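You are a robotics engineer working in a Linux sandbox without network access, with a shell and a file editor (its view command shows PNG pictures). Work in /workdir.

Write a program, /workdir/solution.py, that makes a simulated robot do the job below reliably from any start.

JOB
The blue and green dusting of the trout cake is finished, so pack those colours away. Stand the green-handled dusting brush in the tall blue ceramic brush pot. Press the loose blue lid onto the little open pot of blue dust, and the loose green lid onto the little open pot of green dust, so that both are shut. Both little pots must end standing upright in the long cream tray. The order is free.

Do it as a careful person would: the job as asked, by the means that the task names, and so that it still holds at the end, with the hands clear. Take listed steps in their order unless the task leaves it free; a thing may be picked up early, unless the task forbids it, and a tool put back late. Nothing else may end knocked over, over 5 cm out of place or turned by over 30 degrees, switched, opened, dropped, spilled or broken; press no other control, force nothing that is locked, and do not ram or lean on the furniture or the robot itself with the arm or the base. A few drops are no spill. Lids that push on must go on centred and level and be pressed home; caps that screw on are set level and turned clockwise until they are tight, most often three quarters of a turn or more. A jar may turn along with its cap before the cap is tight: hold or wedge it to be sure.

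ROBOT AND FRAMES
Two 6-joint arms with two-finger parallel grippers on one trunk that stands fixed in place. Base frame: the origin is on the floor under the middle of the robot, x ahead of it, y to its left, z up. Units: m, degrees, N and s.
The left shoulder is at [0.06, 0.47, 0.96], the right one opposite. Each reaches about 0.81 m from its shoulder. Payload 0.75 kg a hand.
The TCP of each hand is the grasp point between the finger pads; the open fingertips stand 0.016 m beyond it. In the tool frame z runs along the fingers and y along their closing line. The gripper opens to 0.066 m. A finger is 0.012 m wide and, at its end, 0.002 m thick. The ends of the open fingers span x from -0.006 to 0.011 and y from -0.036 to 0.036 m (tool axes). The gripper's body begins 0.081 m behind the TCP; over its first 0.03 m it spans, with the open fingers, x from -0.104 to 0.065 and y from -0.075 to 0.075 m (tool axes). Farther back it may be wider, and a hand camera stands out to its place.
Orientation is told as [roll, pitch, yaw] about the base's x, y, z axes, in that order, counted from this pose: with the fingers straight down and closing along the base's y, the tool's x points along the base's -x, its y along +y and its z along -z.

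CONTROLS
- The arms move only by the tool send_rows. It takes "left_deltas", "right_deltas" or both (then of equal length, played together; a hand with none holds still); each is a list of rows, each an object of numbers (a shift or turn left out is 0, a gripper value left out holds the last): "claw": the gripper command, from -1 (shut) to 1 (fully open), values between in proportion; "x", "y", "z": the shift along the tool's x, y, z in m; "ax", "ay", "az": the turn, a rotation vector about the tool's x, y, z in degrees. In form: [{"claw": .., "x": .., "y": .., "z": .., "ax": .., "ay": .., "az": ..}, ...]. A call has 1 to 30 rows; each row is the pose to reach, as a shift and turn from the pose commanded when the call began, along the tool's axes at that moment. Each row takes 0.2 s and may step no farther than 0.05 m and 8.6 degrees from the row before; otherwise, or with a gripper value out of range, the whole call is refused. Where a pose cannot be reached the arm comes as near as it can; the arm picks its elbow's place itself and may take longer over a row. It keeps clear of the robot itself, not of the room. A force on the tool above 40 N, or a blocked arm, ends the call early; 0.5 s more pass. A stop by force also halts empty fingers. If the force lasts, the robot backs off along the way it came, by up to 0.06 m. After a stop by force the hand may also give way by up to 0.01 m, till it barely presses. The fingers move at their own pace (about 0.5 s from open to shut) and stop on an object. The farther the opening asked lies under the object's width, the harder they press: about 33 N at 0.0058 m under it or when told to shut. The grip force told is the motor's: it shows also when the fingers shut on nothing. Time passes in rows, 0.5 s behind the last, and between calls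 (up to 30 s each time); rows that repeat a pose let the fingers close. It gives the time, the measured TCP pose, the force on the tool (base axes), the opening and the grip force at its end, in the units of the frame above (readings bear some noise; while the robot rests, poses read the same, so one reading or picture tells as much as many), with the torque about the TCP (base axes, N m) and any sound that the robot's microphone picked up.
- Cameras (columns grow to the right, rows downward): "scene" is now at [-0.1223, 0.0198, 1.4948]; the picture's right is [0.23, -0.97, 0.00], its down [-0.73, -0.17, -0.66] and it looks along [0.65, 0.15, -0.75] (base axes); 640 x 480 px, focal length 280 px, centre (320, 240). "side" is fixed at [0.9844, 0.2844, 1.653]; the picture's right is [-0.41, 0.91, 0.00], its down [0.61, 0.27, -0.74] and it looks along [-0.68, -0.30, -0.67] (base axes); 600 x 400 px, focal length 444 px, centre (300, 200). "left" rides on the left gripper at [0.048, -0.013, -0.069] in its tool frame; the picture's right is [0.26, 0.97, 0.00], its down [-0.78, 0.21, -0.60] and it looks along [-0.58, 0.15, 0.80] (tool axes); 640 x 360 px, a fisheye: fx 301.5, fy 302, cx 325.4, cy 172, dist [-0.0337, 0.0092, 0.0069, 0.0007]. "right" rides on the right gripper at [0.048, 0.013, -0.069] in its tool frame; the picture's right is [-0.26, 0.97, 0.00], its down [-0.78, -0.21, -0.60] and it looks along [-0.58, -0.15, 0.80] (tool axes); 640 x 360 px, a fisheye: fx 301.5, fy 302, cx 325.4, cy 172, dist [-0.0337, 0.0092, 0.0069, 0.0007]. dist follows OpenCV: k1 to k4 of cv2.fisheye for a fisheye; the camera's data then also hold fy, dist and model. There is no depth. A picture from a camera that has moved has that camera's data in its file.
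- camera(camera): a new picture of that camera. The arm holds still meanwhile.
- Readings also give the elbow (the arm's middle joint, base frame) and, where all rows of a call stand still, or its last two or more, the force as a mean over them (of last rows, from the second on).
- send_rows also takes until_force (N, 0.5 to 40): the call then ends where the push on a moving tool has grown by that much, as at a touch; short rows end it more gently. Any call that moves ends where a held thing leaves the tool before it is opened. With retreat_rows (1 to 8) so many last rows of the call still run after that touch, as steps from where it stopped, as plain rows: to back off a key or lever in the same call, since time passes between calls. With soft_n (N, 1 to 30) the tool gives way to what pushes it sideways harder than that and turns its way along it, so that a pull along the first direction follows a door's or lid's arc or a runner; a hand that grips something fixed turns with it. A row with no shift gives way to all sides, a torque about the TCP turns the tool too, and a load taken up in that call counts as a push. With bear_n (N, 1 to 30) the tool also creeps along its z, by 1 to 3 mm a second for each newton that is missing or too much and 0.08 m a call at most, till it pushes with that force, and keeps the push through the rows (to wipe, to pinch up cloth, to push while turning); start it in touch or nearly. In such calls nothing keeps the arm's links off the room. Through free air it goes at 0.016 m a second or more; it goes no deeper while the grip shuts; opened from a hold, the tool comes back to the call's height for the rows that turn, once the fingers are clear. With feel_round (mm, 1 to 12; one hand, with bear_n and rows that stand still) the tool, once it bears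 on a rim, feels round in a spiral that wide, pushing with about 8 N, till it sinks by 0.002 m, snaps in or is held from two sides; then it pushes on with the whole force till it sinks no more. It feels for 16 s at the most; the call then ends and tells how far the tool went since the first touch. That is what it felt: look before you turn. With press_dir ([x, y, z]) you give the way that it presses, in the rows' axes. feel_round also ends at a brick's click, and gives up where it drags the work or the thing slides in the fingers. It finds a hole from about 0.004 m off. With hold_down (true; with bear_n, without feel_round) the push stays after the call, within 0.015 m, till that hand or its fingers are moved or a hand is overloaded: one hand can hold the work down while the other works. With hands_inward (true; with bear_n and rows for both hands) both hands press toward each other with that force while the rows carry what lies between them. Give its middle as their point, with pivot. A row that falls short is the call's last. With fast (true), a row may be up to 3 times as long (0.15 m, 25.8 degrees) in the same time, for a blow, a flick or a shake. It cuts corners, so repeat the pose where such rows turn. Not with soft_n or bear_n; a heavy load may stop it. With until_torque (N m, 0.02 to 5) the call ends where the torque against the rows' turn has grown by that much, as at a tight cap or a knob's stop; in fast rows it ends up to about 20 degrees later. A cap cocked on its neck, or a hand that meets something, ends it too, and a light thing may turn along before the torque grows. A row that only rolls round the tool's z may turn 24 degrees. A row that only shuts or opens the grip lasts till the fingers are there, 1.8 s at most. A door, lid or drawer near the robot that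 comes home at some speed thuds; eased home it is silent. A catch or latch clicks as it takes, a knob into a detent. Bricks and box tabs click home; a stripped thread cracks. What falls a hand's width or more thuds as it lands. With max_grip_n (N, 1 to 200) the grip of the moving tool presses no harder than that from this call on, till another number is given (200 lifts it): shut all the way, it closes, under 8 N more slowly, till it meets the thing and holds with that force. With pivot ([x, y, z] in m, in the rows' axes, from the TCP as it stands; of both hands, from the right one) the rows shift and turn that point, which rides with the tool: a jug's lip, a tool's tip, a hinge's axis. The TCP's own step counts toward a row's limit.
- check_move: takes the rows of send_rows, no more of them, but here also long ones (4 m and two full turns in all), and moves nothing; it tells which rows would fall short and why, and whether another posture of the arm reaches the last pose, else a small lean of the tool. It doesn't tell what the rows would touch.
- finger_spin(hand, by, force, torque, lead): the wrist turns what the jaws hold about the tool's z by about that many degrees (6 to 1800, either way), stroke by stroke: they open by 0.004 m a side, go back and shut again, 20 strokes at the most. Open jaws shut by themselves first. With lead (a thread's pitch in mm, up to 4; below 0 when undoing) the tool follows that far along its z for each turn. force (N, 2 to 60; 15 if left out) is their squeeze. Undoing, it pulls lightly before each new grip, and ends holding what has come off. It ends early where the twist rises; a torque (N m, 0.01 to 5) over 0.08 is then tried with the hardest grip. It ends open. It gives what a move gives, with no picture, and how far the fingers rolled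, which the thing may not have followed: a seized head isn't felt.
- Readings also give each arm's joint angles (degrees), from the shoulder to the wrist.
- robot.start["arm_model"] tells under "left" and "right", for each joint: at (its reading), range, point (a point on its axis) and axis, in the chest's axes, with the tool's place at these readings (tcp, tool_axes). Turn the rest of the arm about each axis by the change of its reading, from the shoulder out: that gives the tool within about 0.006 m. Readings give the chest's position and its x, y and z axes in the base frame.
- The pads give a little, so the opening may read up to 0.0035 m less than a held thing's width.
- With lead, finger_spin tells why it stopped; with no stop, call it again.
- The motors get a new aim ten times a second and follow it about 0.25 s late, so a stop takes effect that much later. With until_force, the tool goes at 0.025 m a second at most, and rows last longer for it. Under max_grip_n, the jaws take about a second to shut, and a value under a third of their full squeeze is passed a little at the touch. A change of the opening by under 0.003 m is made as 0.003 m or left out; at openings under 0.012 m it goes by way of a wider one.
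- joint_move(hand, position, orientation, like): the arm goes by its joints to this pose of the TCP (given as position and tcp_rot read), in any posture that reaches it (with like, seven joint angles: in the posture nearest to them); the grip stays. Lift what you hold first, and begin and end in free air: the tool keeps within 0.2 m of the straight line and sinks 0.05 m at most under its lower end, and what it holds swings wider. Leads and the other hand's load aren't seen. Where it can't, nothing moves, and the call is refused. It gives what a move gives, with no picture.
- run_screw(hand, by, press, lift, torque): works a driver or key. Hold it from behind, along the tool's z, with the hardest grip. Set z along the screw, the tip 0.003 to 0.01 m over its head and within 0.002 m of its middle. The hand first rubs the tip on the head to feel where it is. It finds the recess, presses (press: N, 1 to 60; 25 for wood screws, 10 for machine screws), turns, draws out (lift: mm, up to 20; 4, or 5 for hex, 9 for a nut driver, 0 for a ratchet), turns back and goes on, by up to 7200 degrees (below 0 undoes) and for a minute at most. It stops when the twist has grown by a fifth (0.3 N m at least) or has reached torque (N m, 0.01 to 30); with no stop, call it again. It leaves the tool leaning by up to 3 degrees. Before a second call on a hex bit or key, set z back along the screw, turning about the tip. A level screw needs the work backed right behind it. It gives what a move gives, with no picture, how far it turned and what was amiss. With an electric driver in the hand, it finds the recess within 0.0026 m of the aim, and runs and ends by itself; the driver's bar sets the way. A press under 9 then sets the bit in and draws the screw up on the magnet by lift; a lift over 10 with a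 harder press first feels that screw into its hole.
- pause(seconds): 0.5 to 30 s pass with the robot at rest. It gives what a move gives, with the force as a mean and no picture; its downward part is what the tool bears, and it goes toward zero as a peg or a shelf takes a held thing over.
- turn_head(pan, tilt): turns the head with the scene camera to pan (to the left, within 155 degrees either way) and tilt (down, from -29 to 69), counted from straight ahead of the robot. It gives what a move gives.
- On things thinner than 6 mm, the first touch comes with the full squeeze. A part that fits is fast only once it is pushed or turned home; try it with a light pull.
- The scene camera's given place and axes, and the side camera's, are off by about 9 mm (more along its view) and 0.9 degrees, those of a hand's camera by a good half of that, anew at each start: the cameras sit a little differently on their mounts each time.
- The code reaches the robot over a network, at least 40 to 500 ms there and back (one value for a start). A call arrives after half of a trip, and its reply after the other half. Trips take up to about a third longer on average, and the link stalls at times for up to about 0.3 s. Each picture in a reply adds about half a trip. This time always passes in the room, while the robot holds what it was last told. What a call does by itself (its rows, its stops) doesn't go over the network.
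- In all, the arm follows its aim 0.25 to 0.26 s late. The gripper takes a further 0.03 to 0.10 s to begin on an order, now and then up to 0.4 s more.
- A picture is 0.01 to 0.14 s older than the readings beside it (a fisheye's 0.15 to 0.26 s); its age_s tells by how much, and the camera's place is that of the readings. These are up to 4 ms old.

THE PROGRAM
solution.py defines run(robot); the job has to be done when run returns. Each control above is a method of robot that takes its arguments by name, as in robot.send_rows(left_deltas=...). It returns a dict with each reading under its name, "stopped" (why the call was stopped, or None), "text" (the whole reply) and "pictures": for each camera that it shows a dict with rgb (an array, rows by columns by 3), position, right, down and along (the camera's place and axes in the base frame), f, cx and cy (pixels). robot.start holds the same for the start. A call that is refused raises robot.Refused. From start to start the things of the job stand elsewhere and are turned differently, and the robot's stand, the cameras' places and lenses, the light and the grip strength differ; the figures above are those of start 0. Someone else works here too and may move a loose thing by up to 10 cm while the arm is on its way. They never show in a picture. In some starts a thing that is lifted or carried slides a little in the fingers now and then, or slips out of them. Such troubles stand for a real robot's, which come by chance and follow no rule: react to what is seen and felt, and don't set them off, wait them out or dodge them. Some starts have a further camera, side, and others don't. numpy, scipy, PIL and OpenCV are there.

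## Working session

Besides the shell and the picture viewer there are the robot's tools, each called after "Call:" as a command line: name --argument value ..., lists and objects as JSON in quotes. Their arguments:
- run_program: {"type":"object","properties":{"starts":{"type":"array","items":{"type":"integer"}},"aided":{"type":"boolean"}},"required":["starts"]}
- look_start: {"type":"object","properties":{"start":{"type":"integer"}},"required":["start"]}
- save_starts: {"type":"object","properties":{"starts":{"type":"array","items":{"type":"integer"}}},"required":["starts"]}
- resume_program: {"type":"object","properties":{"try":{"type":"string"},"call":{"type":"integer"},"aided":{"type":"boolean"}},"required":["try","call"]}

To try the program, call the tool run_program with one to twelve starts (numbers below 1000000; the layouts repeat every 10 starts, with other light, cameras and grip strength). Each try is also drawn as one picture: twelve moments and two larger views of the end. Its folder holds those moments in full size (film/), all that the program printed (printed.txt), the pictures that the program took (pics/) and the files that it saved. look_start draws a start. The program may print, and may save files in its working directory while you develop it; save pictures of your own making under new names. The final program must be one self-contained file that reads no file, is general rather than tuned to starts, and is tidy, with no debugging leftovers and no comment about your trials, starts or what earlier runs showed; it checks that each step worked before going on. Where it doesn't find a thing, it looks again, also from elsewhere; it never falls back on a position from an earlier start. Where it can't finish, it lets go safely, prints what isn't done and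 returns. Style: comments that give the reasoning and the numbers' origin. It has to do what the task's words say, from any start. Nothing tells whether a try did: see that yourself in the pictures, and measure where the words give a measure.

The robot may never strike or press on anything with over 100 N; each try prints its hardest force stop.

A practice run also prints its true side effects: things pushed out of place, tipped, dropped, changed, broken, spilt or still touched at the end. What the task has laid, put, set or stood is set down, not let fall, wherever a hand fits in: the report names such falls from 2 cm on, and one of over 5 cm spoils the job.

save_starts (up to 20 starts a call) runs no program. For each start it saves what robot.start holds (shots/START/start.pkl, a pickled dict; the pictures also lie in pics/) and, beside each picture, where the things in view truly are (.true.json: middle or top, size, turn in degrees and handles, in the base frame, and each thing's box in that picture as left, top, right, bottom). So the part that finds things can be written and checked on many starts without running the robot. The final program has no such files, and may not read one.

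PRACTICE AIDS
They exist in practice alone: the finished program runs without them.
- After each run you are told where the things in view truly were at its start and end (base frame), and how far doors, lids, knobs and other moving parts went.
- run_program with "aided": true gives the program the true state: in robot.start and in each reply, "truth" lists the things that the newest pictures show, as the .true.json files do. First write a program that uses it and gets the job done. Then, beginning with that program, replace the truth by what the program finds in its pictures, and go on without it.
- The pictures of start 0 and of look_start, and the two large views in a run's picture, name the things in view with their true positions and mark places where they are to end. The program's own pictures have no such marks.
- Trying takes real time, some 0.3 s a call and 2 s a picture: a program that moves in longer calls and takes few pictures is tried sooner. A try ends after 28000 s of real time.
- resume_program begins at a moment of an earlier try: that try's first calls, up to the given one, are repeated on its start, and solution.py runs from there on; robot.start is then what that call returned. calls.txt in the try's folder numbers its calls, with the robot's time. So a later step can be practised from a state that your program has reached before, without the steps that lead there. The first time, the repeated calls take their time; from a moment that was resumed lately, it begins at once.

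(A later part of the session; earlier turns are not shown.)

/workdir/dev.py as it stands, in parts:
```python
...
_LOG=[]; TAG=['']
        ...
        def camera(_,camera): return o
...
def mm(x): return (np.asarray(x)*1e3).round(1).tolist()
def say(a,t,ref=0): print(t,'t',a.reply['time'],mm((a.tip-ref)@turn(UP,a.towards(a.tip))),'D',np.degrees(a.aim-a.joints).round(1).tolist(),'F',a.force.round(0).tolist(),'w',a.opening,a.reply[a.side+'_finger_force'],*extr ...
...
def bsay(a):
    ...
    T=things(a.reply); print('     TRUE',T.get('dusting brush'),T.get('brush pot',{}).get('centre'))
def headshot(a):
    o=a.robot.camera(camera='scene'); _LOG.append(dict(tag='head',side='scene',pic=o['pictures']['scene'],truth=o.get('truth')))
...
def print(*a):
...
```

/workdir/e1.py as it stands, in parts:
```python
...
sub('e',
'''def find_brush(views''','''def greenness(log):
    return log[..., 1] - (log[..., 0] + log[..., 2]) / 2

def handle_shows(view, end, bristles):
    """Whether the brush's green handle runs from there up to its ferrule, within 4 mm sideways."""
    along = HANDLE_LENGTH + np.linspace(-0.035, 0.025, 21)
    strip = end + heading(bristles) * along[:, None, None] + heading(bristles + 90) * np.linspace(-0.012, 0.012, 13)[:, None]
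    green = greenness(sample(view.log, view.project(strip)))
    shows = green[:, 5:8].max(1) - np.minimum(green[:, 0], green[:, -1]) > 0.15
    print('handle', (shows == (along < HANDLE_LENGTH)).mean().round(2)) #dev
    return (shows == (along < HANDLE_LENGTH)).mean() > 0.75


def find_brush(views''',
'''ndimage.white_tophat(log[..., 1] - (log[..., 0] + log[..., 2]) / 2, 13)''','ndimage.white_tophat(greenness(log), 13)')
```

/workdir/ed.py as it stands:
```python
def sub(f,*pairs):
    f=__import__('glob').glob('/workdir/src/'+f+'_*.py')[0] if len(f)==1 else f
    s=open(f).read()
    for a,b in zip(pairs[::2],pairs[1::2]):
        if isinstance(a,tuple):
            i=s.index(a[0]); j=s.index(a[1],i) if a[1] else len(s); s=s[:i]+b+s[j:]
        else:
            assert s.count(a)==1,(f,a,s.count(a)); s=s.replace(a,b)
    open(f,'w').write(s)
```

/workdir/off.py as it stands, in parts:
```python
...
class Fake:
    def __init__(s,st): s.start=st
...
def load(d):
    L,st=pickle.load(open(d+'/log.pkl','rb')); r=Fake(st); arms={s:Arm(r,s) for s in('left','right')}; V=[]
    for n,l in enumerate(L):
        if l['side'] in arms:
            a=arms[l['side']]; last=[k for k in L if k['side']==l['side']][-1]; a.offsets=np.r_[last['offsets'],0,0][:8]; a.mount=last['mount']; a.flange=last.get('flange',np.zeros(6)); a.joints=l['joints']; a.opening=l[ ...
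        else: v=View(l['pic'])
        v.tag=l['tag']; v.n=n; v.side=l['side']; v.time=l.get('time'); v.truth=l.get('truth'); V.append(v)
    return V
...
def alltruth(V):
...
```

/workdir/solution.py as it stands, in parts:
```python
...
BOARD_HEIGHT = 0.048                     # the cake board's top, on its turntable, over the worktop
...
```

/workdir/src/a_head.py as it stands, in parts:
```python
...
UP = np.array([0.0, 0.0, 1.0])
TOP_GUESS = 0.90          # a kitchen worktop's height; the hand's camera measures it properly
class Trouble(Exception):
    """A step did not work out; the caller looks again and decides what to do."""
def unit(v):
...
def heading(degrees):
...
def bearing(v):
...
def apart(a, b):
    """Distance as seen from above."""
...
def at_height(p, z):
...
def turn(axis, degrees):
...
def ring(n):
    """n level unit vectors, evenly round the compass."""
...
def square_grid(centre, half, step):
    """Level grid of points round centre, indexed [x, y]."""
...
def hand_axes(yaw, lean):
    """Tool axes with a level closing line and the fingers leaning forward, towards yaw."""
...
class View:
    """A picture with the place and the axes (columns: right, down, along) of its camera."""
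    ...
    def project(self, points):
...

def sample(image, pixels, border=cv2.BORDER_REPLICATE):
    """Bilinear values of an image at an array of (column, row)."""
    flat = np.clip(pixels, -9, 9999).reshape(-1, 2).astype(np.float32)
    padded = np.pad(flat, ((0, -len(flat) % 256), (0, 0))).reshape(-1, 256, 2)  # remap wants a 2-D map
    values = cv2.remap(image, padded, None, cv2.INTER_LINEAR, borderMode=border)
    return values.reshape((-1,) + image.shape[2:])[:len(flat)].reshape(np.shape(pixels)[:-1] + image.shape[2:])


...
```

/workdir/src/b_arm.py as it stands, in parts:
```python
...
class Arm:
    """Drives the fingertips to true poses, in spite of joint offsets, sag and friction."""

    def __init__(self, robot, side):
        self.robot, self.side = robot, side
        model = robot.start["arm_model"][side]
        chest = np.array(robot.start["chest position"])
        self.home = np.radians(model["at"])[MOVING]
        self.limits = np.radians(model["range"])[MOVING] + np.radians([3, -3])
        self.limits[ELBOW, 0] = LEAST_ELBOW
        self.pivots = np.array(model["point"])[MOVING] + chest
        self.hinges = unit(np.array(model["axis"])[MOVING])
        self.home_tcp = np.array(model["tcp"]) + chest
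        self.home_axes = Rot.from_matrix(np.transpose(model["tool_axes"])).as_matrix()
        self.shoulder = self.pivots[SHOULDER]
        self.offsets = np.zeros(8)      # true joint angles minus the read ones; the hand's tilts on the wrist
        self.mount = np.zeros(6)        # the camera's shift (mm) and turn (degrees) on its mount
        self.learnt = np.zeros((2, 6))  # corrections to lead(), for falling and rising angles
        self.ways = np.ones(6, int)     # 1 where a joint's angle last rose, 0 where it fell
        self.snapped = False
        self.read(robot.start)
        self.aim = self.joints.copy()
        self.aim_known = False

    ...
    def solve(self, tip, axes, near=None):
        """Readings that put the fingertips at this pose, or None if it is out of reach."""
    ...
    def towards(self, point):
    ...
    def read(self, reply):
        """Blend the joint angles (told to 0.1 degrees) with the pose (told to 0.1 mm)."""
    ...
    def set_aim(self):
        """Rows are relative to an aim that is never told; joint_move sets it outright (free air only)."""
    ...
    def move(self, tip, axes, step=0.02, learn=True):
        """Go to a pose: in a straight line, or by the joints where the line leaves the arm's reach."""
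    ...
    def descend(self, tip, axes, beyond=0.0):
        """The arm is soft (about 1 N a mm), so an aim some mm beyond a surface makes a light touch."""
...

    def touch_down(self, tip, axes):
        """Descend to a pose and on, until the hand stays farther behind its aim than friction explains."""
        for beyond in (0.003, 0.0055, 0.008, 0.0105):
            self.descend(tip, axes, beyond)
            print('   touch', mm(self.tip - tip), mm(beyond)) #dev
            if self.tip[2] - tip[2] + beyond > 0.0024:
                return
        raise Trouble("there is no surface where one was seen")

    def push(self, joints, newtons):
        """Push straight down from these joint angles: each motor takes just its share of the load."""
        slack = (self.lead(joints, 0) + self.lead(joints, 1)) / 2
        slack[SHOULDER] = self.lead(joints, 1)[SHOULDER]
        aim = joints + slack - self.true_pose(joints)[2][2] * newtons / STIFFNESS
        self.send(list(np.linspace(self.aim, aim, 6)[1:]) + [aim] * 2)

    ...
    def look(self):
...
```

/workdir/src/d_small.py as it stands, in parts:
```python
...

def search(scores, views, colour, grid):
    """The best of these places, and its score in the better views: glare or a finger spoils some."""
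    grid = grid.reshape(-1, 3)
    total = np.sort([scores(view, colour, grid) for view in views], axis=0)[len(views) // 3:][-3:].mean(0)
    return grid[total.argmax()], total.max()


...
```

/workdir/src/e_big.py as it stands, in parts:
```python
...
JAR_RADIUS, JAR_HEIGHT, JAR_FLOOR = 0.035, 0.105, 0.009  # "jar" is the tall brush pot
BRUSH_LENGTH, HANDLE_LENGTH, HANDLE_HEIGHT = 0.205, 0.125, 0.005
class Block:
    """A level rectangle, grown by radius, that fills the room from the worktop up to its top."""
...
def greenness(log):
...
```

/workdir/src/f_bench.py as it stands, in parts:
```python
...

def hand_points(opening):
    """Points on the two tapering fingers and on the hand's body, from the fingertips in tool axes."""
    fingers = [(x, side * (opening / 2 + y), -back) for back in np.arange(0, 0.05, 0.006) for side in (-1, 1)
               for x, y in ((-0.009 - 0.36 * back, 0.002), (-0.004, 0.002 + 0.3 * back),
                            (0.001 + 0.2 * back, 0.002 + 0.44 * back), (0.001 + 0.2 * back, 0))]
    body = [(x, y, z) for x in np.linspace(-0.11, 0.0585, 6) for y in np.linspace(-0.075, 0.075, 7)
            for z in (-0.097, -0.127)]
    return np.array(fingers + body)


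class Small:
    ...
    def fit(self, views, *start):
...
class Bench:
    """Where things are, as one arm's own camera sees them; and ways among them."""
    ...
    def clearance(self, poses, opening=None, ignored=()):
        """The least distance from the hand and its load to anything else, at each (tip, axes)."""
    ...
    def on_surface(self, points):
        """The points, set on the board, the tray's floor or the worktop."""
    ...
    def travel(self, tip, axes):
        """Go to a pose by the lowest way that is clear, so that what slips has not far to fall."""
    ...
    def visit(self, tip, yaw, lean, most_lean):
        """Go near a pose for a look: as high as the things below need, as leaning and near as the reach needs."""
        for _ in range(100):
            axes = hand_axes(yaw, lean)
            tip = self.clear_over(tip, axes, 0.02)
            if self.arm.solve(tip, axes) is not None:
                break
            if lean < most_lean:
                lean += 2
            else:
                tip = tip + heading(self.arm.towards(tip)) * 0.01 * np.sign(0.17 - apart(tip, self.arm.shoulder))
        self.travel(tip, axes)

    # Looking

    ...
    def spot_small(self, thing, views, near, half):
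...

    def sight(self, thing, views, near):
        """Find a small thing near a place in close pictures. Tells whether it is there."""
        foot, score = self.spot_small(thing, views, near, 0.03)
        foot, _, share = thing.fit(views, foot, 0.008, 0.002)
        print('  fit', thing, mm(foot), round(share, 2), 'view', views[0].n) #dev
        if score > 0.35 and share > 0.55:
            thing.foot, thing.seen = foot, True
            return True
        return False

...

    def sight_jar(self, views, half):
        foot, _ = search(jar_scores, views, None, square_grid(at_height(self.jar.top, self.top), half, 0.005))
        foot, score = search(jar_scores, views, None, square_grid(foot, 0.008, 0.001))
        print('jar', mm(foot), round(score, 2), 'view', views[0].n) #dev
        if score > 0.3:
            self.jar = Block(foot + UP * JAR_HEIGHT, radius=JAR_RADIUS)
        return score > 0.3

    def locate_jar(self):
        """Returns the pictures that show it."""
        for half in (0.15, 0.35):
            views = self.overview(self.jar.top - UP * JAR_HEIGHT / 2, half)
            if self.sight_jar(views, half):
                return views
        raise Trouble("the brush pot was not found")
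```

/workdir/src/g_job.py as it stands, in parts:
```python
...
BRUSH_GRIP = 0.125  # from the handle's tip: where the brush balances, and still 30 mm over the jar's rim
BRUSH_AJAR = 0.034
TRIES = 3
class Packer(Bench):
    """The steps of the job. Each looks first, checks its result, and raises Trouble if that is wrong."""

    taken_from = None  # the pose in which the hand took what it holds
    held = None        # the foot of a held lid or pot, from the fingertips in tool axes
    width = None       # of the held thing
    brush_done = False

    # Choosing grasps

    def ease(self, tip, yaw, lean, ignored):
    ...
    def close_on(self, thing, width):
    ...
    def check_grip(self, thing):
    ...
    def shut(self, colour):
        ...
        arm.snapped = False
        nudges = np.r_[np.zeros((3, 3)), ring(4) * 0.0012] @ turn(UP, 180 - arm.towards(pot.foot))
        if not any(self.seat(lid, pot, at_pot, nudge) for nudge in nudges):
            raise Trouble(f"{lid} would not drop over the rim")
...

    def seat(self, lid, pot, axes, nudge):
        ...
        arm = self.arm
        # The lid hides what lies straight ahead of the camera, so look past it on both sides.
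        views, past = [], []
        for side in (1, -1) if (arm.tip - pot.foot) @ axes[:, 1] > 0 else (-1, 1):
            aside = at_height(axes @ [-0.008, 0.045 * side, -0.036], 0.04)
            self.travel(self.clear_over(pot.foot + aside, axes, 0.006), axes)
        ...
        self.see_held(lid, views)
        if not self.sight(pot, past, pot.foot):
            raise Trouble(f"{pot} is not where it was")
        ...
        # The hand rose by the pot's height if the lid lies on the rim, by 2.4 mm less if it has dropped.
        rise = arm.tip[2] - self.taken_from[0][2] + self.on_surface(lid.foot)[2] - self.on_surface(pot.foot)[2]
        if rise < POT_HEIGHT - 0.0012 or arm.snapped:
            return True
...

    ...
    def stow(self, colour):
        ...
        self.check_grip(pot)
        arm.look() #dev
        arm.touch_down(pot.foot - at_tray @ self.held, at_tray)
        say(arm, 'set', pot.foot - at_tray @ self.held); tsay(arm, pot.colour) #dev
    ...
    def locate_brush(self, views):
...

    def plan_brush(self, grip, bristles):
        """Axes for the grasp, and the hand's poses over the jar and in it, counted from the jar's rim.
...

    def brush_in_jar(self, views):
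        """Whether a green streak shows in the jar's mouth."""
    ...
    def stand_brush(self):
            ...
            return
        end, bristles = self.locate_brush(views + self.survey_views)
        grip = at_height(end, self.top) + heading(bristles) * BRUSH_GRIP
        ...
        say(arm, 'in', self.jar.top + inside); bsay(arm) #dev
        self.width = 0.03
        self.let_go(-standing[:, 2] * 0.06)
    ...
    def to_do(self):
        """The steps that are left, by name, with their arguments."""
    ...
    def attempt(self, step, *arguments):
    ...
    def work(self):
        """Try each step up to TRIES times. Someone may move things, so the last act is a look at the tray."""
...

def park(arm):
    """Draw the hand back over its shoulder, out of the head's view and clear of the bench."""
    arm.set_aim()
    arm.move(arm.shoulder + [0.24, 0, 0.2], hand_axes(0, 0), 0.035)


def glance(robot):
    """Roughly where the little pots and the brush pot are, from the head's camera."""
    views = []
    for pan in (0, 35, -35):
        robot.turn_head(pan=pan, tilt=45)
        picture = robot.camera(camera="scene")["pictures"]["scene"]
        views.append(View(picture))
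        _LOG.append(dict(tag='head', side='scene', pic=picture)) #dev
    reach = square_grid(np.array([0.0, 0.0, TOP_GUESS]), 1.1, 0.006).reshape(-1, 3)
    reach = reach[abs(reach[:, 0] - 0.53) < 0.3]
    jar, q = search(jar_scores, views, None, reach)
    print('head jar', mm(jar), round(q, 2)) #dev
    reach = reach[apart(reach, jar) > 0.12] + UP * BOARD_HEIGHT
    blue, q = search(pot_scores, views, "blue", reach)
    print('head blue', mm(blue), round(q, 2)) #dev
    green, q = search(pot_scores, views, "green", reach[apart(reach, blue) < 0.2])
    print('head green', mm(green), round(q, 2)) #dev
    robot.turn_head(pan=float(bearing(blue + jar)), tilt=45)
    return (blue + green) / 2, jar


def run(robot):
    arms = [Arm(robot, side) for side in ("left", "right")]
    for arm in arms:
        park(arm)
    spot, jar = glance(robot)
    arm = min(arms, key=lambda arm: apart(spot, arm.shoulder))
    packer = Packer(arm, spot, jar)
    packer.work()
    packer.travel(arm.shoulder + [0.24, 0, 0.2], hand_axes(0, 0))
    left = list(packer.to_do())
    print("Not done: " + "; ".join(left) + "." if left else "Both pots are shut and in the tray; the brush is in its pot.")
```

```bash
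cd /workdir && cat > e2.py <<'E'
from ed import sub
sub('e',('def handle_shows','def find_brush'),'''def handle_shows(view, end, bristles):
    """Whether the brush's green handle lies there and ends at its ferrule: within 4 mm sideways, 15 mm along."""
    along = HANDLE_LENGTH + np.linspace(-0.033, 0.027, 21)
    across = heading(bristles + 90) * np.linspace(-0.012, 0.012, 13)[:, None]
    green = greenness(sample(view.log, view.project(end + heading(bristles) * along[:, None, None] + across)))
    shows = green[:, 5:8].max(1) - np.minimum(green[:, 0], green[:, -1]) > 0.15
    print('handle', shows.astype(int)) #dev
    return (shows == (along < HANDLE_LENGTH - 0.001)).mean() > 0.75


''')
sub('b',('    def touch_down','    def push'),'''    def touch_down(self, tip, axes):
        """Descend to a pose and on, until the hand stays farther behind its aim than friction explains."""
        for beyond in (0.003, 0.0055, 0.008, 0.0105):
            self.descend(tip, axes, beyond)
            print('   touch', mm(self.tip - tip), mm(beyond)) #dev
            if self.tip[2] - tip[2] > 0.009:
                raise Trouble("the hand came down on something that was not there before")
            if self.tip[2] - tip[2] + beyond > 0.0024:
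                return self.push(self.joints, 1)  # ease off, so that the fingertips can slide shut
        raise Trouble("there is no surface where one was seen")

''')
sub('f',
'''            else:
                tip = tip + heading(self.arm.towards(tip)) * 0.01 * np.sign(0.17 - apart(tip, self.arm.shoulder))
        self.travel(tip, axes)
''','''            else:
                easy = self.arm.shoulder + turn(UP, self.arm.towards(tip)) @ PARKED
                tip = tip + unit(at_height(easy, min(easy[2], tip[2])) - tip) * 0.01
        self.travel(tip, axes)

    def withdraw(self):
        self.visit(self.arm.shoulder + PARKED, 0, 0, 0)
''',
'''

def hand_points''','''PARKED = np.array([0.24, 0.0, 0.2])  # from the shoulder: clear of the bench and out of the head's view


def hand_points''',
('    def sight(self','        print(\'  fit'),'''    def sight(self, thing, views, near, level=None):
        """Find a small thing near a place in close pictures, at a level if that is known. Tells whether it is there."""
        foot, score = self.spot_small(thing, views, near, 0.03)
        foot, _, share = thing.fit(views, at_height(foot, level or foot[2]), 0.008, 0.0002 if level else 0.002)
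''',
('    def sight_jar','    def locate_jar'),'''    def spot_jar(self, views, half):
        """The jar's foot, or None if it does not show within half of where it was."""
        foot, _ = search(jar_scores, views, None, square_grid(at_height(self.jar.top, self.top), half, 0.005))
        grid = square_grid(foot, 0.012, 0.001).reshape(-1, 3)
        scores = rate(jar_scores, views, None, grid)
        print('jar', mm(grid[scores >= 0.85 * scores.max()].mean(0)), round(scores.max(), 2), 'view', views[0].n) #dev
        return grid[scores >= 0.85 * scores.max()].mean(0) if scores.max() > 0.25 else None  # the peak is flat

    def sight_jar(self, views, half):
        foot = self.spot_jar(views, half)
        if foot is not None:
            self.jar.top = foot + UP * JAR_HEIGHT
        return foot is not None

''')
sub('d',('def search','def arc'),'''def rate(scores, views, colour, places):
    """Each place's score in the views that show it best: glare or a finger spoils some."""
    return np.sort([scores(view, colour, places) for view in views], axis=0)[len(views) // 3:][-3:].mean(0)


def search(scores, views, colour, grid):
    """The best of these places, and its score."""
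    places = grid.reshape(-1, 3)
    total = rate(scores, views, colour, places)
    return places[total.argmax()], total.max()


''')
sub('g',
'''        nudges = np.r_[np.zeros((3, 3)), ring(4) * 0.0012] @ turn(UP, 180 - arm.towards(pot.foot))
''','''        # A held lid seems 0.7 mm nearer than it is. After three misses, feel round that aim.
        nudges = (np.r_[np.zeros((3, 3)), ring(4) * 0.0012] + [0.0007, 0, 0]) @ turn(UP, 180 - arm.towards(pot.foot))
''',
'''        # The lid hides what lies straight''','''        step = self.on_surface(pot.foot)[2] - self.on_surface(lid.foot)[2]
        # The lid hides what lies straight''',
'[-0.008, 0.045 * side, -0.036]','[-0.003, 0.045 * side, -0.042]',
'self.sight(pot, past, pot.foot)','self.sight(pot, past, pot.foot, lid.foot[2] + step)',
''' + self.on_surface(lid.foot)[2] - self.on_surface(pot.foot)[2]
''',''' - step
''',
'''        arm.look() #dev
        arm.touch_down(pot.foot''','''        arm.touch_down(pot.foot''',
('    def plan_brush','    def brush_in_jar'),'''    def plan_brush(self, grip, bristles, leans=(22, 30, 38, -22, -30, -38)):
        """The grasp's lean and axes, the axes with the brush standing, and the tip's places over the jar and in it.

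        The fingers lean towards the handle's tip, and the other way once the brush stands, so the
        hand needs to lie level at neither end. The brush goes in slanting, as it will come to rest.
        A lean below zero stands for the hand turned half round, with its camera on the handle's side.
        """
        arm, plans = self.arm, []
        for lean, slant, yaw in itertools.product(leans, (12, 20), range(0, 360, 15)):
            way = np.sign(lean)
            grasp, standing = hand_axes(bristles + 90 + 90 * way, lean), hand_axes(yaw, lean + way * (slant - 90))
            shaft = standing @ grasp.T @ heading(bristles)
            over = self.jar.top + UP * 0.015 + shaft * BRUSH_GRIP
            inside = self.jar.top + UP * JAR_FLOOR + shaft * BRUSH_GRIP - at_height(shaft / 2, 1) * JAR_HEIGHT
            poses = [(grip + UP * 0.02, grasp), (over, standing), (inside, standing)]
            joints = [arm.solve(*pose) for pose in poses]
            if all(angles is not None for angles in joints):
                room = self.clearance(poses, 0.02).clip(None, 0.015).sum()
                merit = room + 0.005 * way - 0.002 * abs(joints[1] - joints[0]).max() - 3e-4 * abs(abs(lean) - 30)
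                plans.append((merit, lean, grasp, standing, over, inside))
        if not plans:
            raise Trouble(f"the {arm.side} arm can't reach from the brush to its pot")
        print('plan brush', max(plans, key=lambda plan: plan[0])[:2]) #dev
        return max(plans, key=lambda plan: plan[0])[1:]

    def jar_has_moved(self):
        """The fingers hide the jar, so the head watches it. Its camera's errors cancel in a difference."""
        before, now = self.jar_from_head, self.spot_jar([head_view(self.arm.robot)], 0.15)
        if now is None or (before is not None and apart(before, now) < 0.01):
            return False
        self.jar_from_head = now
        if before is not None:
            self.jar.top = self.jar.top + now - before
        return before is not None

''',
('        end, bristles = self.locate_brush','        self.width = 0.03'),'''        self.withdraw()
        self.jar_from_head = self.spot_jar([head_view(arm.robot)], 0.06)
        end, bristles = self.locate_brush(views + self.survey_views)
        grip = at_height(end, self.top) + heading(bristles) * BRUSH_GRIP
        lean, grasp, *_ = self.plan_brush(grip, bristles)
        arm.grip(BRUSH_AJAR)
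        self.travel(grip + UP * 0.03, grasp)
        if self.jar_has_moved() or not handle_shows(arm.look(), end, bristles):
            raise Trouble("the brush or its pot is not where it was")
        arm.touch_down(grip, grasp)
        say(arm, 'down', grip) #dev
        self.close_on("the brush", 0.009)
        self.load = (end + heading(bristles) * np.linspace(0, BRUSH_LENGTH, 12)[:, None] - arm.tip) @ arm.axes
        arm.move(grip + UP * 0.02, grasp, 0.005)
        for _ in range(TRIES):
            self.check_grip("the brush")
            *_, standing, over, inside = self.plan_brush(grip, bristles, [lean])
            self.travel(over, standing)
            if not self.jar_has_moved():
                break
        self.check_grip("the brush")
        arm.look(); bsay(arm) #dev
        arm.move(inside, standing, 0.008, learn=False)
        say(arm, 'in', inside); bsay(arm) #dev
''',
'''    brush_done = False
''','''    jar_from_head = None  # where the head's camera last saw the jar
    brush_done = False
''',
('def park(arm)',None),'''def park(arm):
    arm.set_aim()
    arm.move(arm.shoulder + PARKED, hand_axes(0, 0), 0.035)


def glance(robot, tilt):
    """Roughly where the little pots and the brush pot are, from the head's camera."""
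    views = []
    for pan in (0, 35, -35):
        robot.turn_head(pan=pan, tilt=tilt)
        views.append(head_view(robot))
    reach = square_grid(np.array([0.0, 0.0, TOP_GUESS]), 1.1, 0.006).reshape(-1, 3)
    reach = reach[abs(reach[:, 0] - 0.53) < 0.3]
    jar, q = search(jar_scores, views, None, reach)
    print('head jar', mm(jar), round(q, 2)) #dev
    reach = reach[apart(reach, jar) > 0.12] + UP * BOARD_HEIGHT
    blue, q = search(pot_scores, views, "blue", reach)
    print('head blue', mm(blue), round(q, 2)) #dev
    green, q = search(pot_scores, views, "green", reach[apart(reach, blue) < 0.2])
    print('head green', mm(green), round(q, 2)) #dev
    robot.turn_head(pan=float(bearing(blue + jar)), tilt=45)
    return (blue + green) / 2, jar


def set_up(robot):
    """Choose the arm nearer to the little pots, and let it survey the bench. None if that fails."""
    for tilt in (45, 55, 35):
        try:
            arms = [Arm(robot, side, robot.pause(seconds=0.5)) for side in ("left", "right")]
            for arm in arms:
                park(arm)
            spot, jar = glance(robot, tilt)
            return Packer(min(arms, key=lambda arm: apart(spot, arm.shoulder)), spot, jar)
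        except Trouble as trouble:
            print(f"Trouble: {trouble}.")
    return None


def run(robot):
    packer = set_up(robot)
    if packer is None:
        print("Not done: all of the job, since its things were not found.")
        return
    packer.work()
    packer.attempt(packer.withdraw)
    left = list(packer.to_do())
    print("Not done: " + "; ".join(left) + "." if left else "Both pots are shut and in the tray; the brush is in its pot.")
''')
sub('b','def __init__(self, robot, side):','def __init__(self, robot, side, readings):','self.read(robot.start)','self.read(readings)')
sub('a','''def sample(image''','''def head_view(robot):
    return View(robot.camera(camera="scene")["pictures"]["scene"])


def sample(image''')
sub('dev.py',('def headshot','_out='),'''def head_view(robot):
    o=robot.camera(camera='scene'); _LOG.append(dict(tag='head',side='scene',pic=o['pictures']['scene'],truth=o.get('truth'))); v=View(o['pictures']['scene']); v.n=len(_LOG)-1; return v
''')
sub('off.py','arms={s:Arm(r,s) for','arms={s:Arm(r,s,st) for')
E
python3 e2.py && ./mk && cat > k4.py <<'E'
from h3 import *
for d in sorted(glob.glob('runs/020_*')):
    V=load(d); txt=open(d+'/dev.txt').read(); top=float(re.search(r'top (\S+)',txt).group(1)); a=V[3].arm; T=alltruth(V[3:21]); t=np.array(T['brush pot']['centre'])
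    g=np.array(eval(re.search(r'fit the green open pot (\[.*?\])',txt).group(1)))/1e3; W=turn(UP,a.towards(g)-a.towards(np.array(T['green dust pot']['centre']))); tj=a.shoulder+W@(t-a.shoulder)
    b=Bench.__new__(Bench); b.top=top; b.jar=Block(t); out=[]
    for n in [int(x) for x in re.findall(r'\njar .* view (\d+)',txt)[1:]][::-1][:2]:
        f=b.spot_jar(V[n:n+3],.15); out+=[mm((f-tj)@turn(UP,a.towards(f)))[:2]]
    for v in [v for v in V if v.side=='scene']:
        f=b.spot_jar([v],.15); out+=[None if f is None else mm(f-t)[:2]]
    print('>',d[-2:],*out)
E
python3 k4.py | grep '^>'
```

```text
1550 solution.py
> 22 [-2.3, -0.2] [-2.0, 0.6] [13.8, 10.6] None [27.9, 0.1] [34.0, -6.4]
> 24 [3.6, 0.1] [-0.1, 1.7] [-12.7, 7.0] [-17.8, 5.8] [-3.3, 5.8] [-15.0, 6.1]
> 25 [-2.6, 0.7] [-2.1, 0.5] [1.2, -1.3] [6.2, 1.7] [-4.7, -3.7]
> 26 [1.1, 2.0] [0.8, 4.0] [10.6, -11.2] [14.8, -0.1] [-1.0, -20.2] [13.0, -8.1]
> 27 [5.8, 5.5] [5.7, 5.6] [1.4, -11.1] [9.0, -5.9] [-7.5, -13.2]
> 28 [69.0, 50.5] [69.2, 51.1] [18.5, -2.9] [12.4, 6.9] [15.7, -11.1] [30.2, 67.8] [30.4, 68.1]
> 29 [-0.5, 2.3] [-0.6, 2.8] [-7.5, -4.2] [2.6, -11.6] [-11.4, 4.7] [-4.9, -7.6]
```

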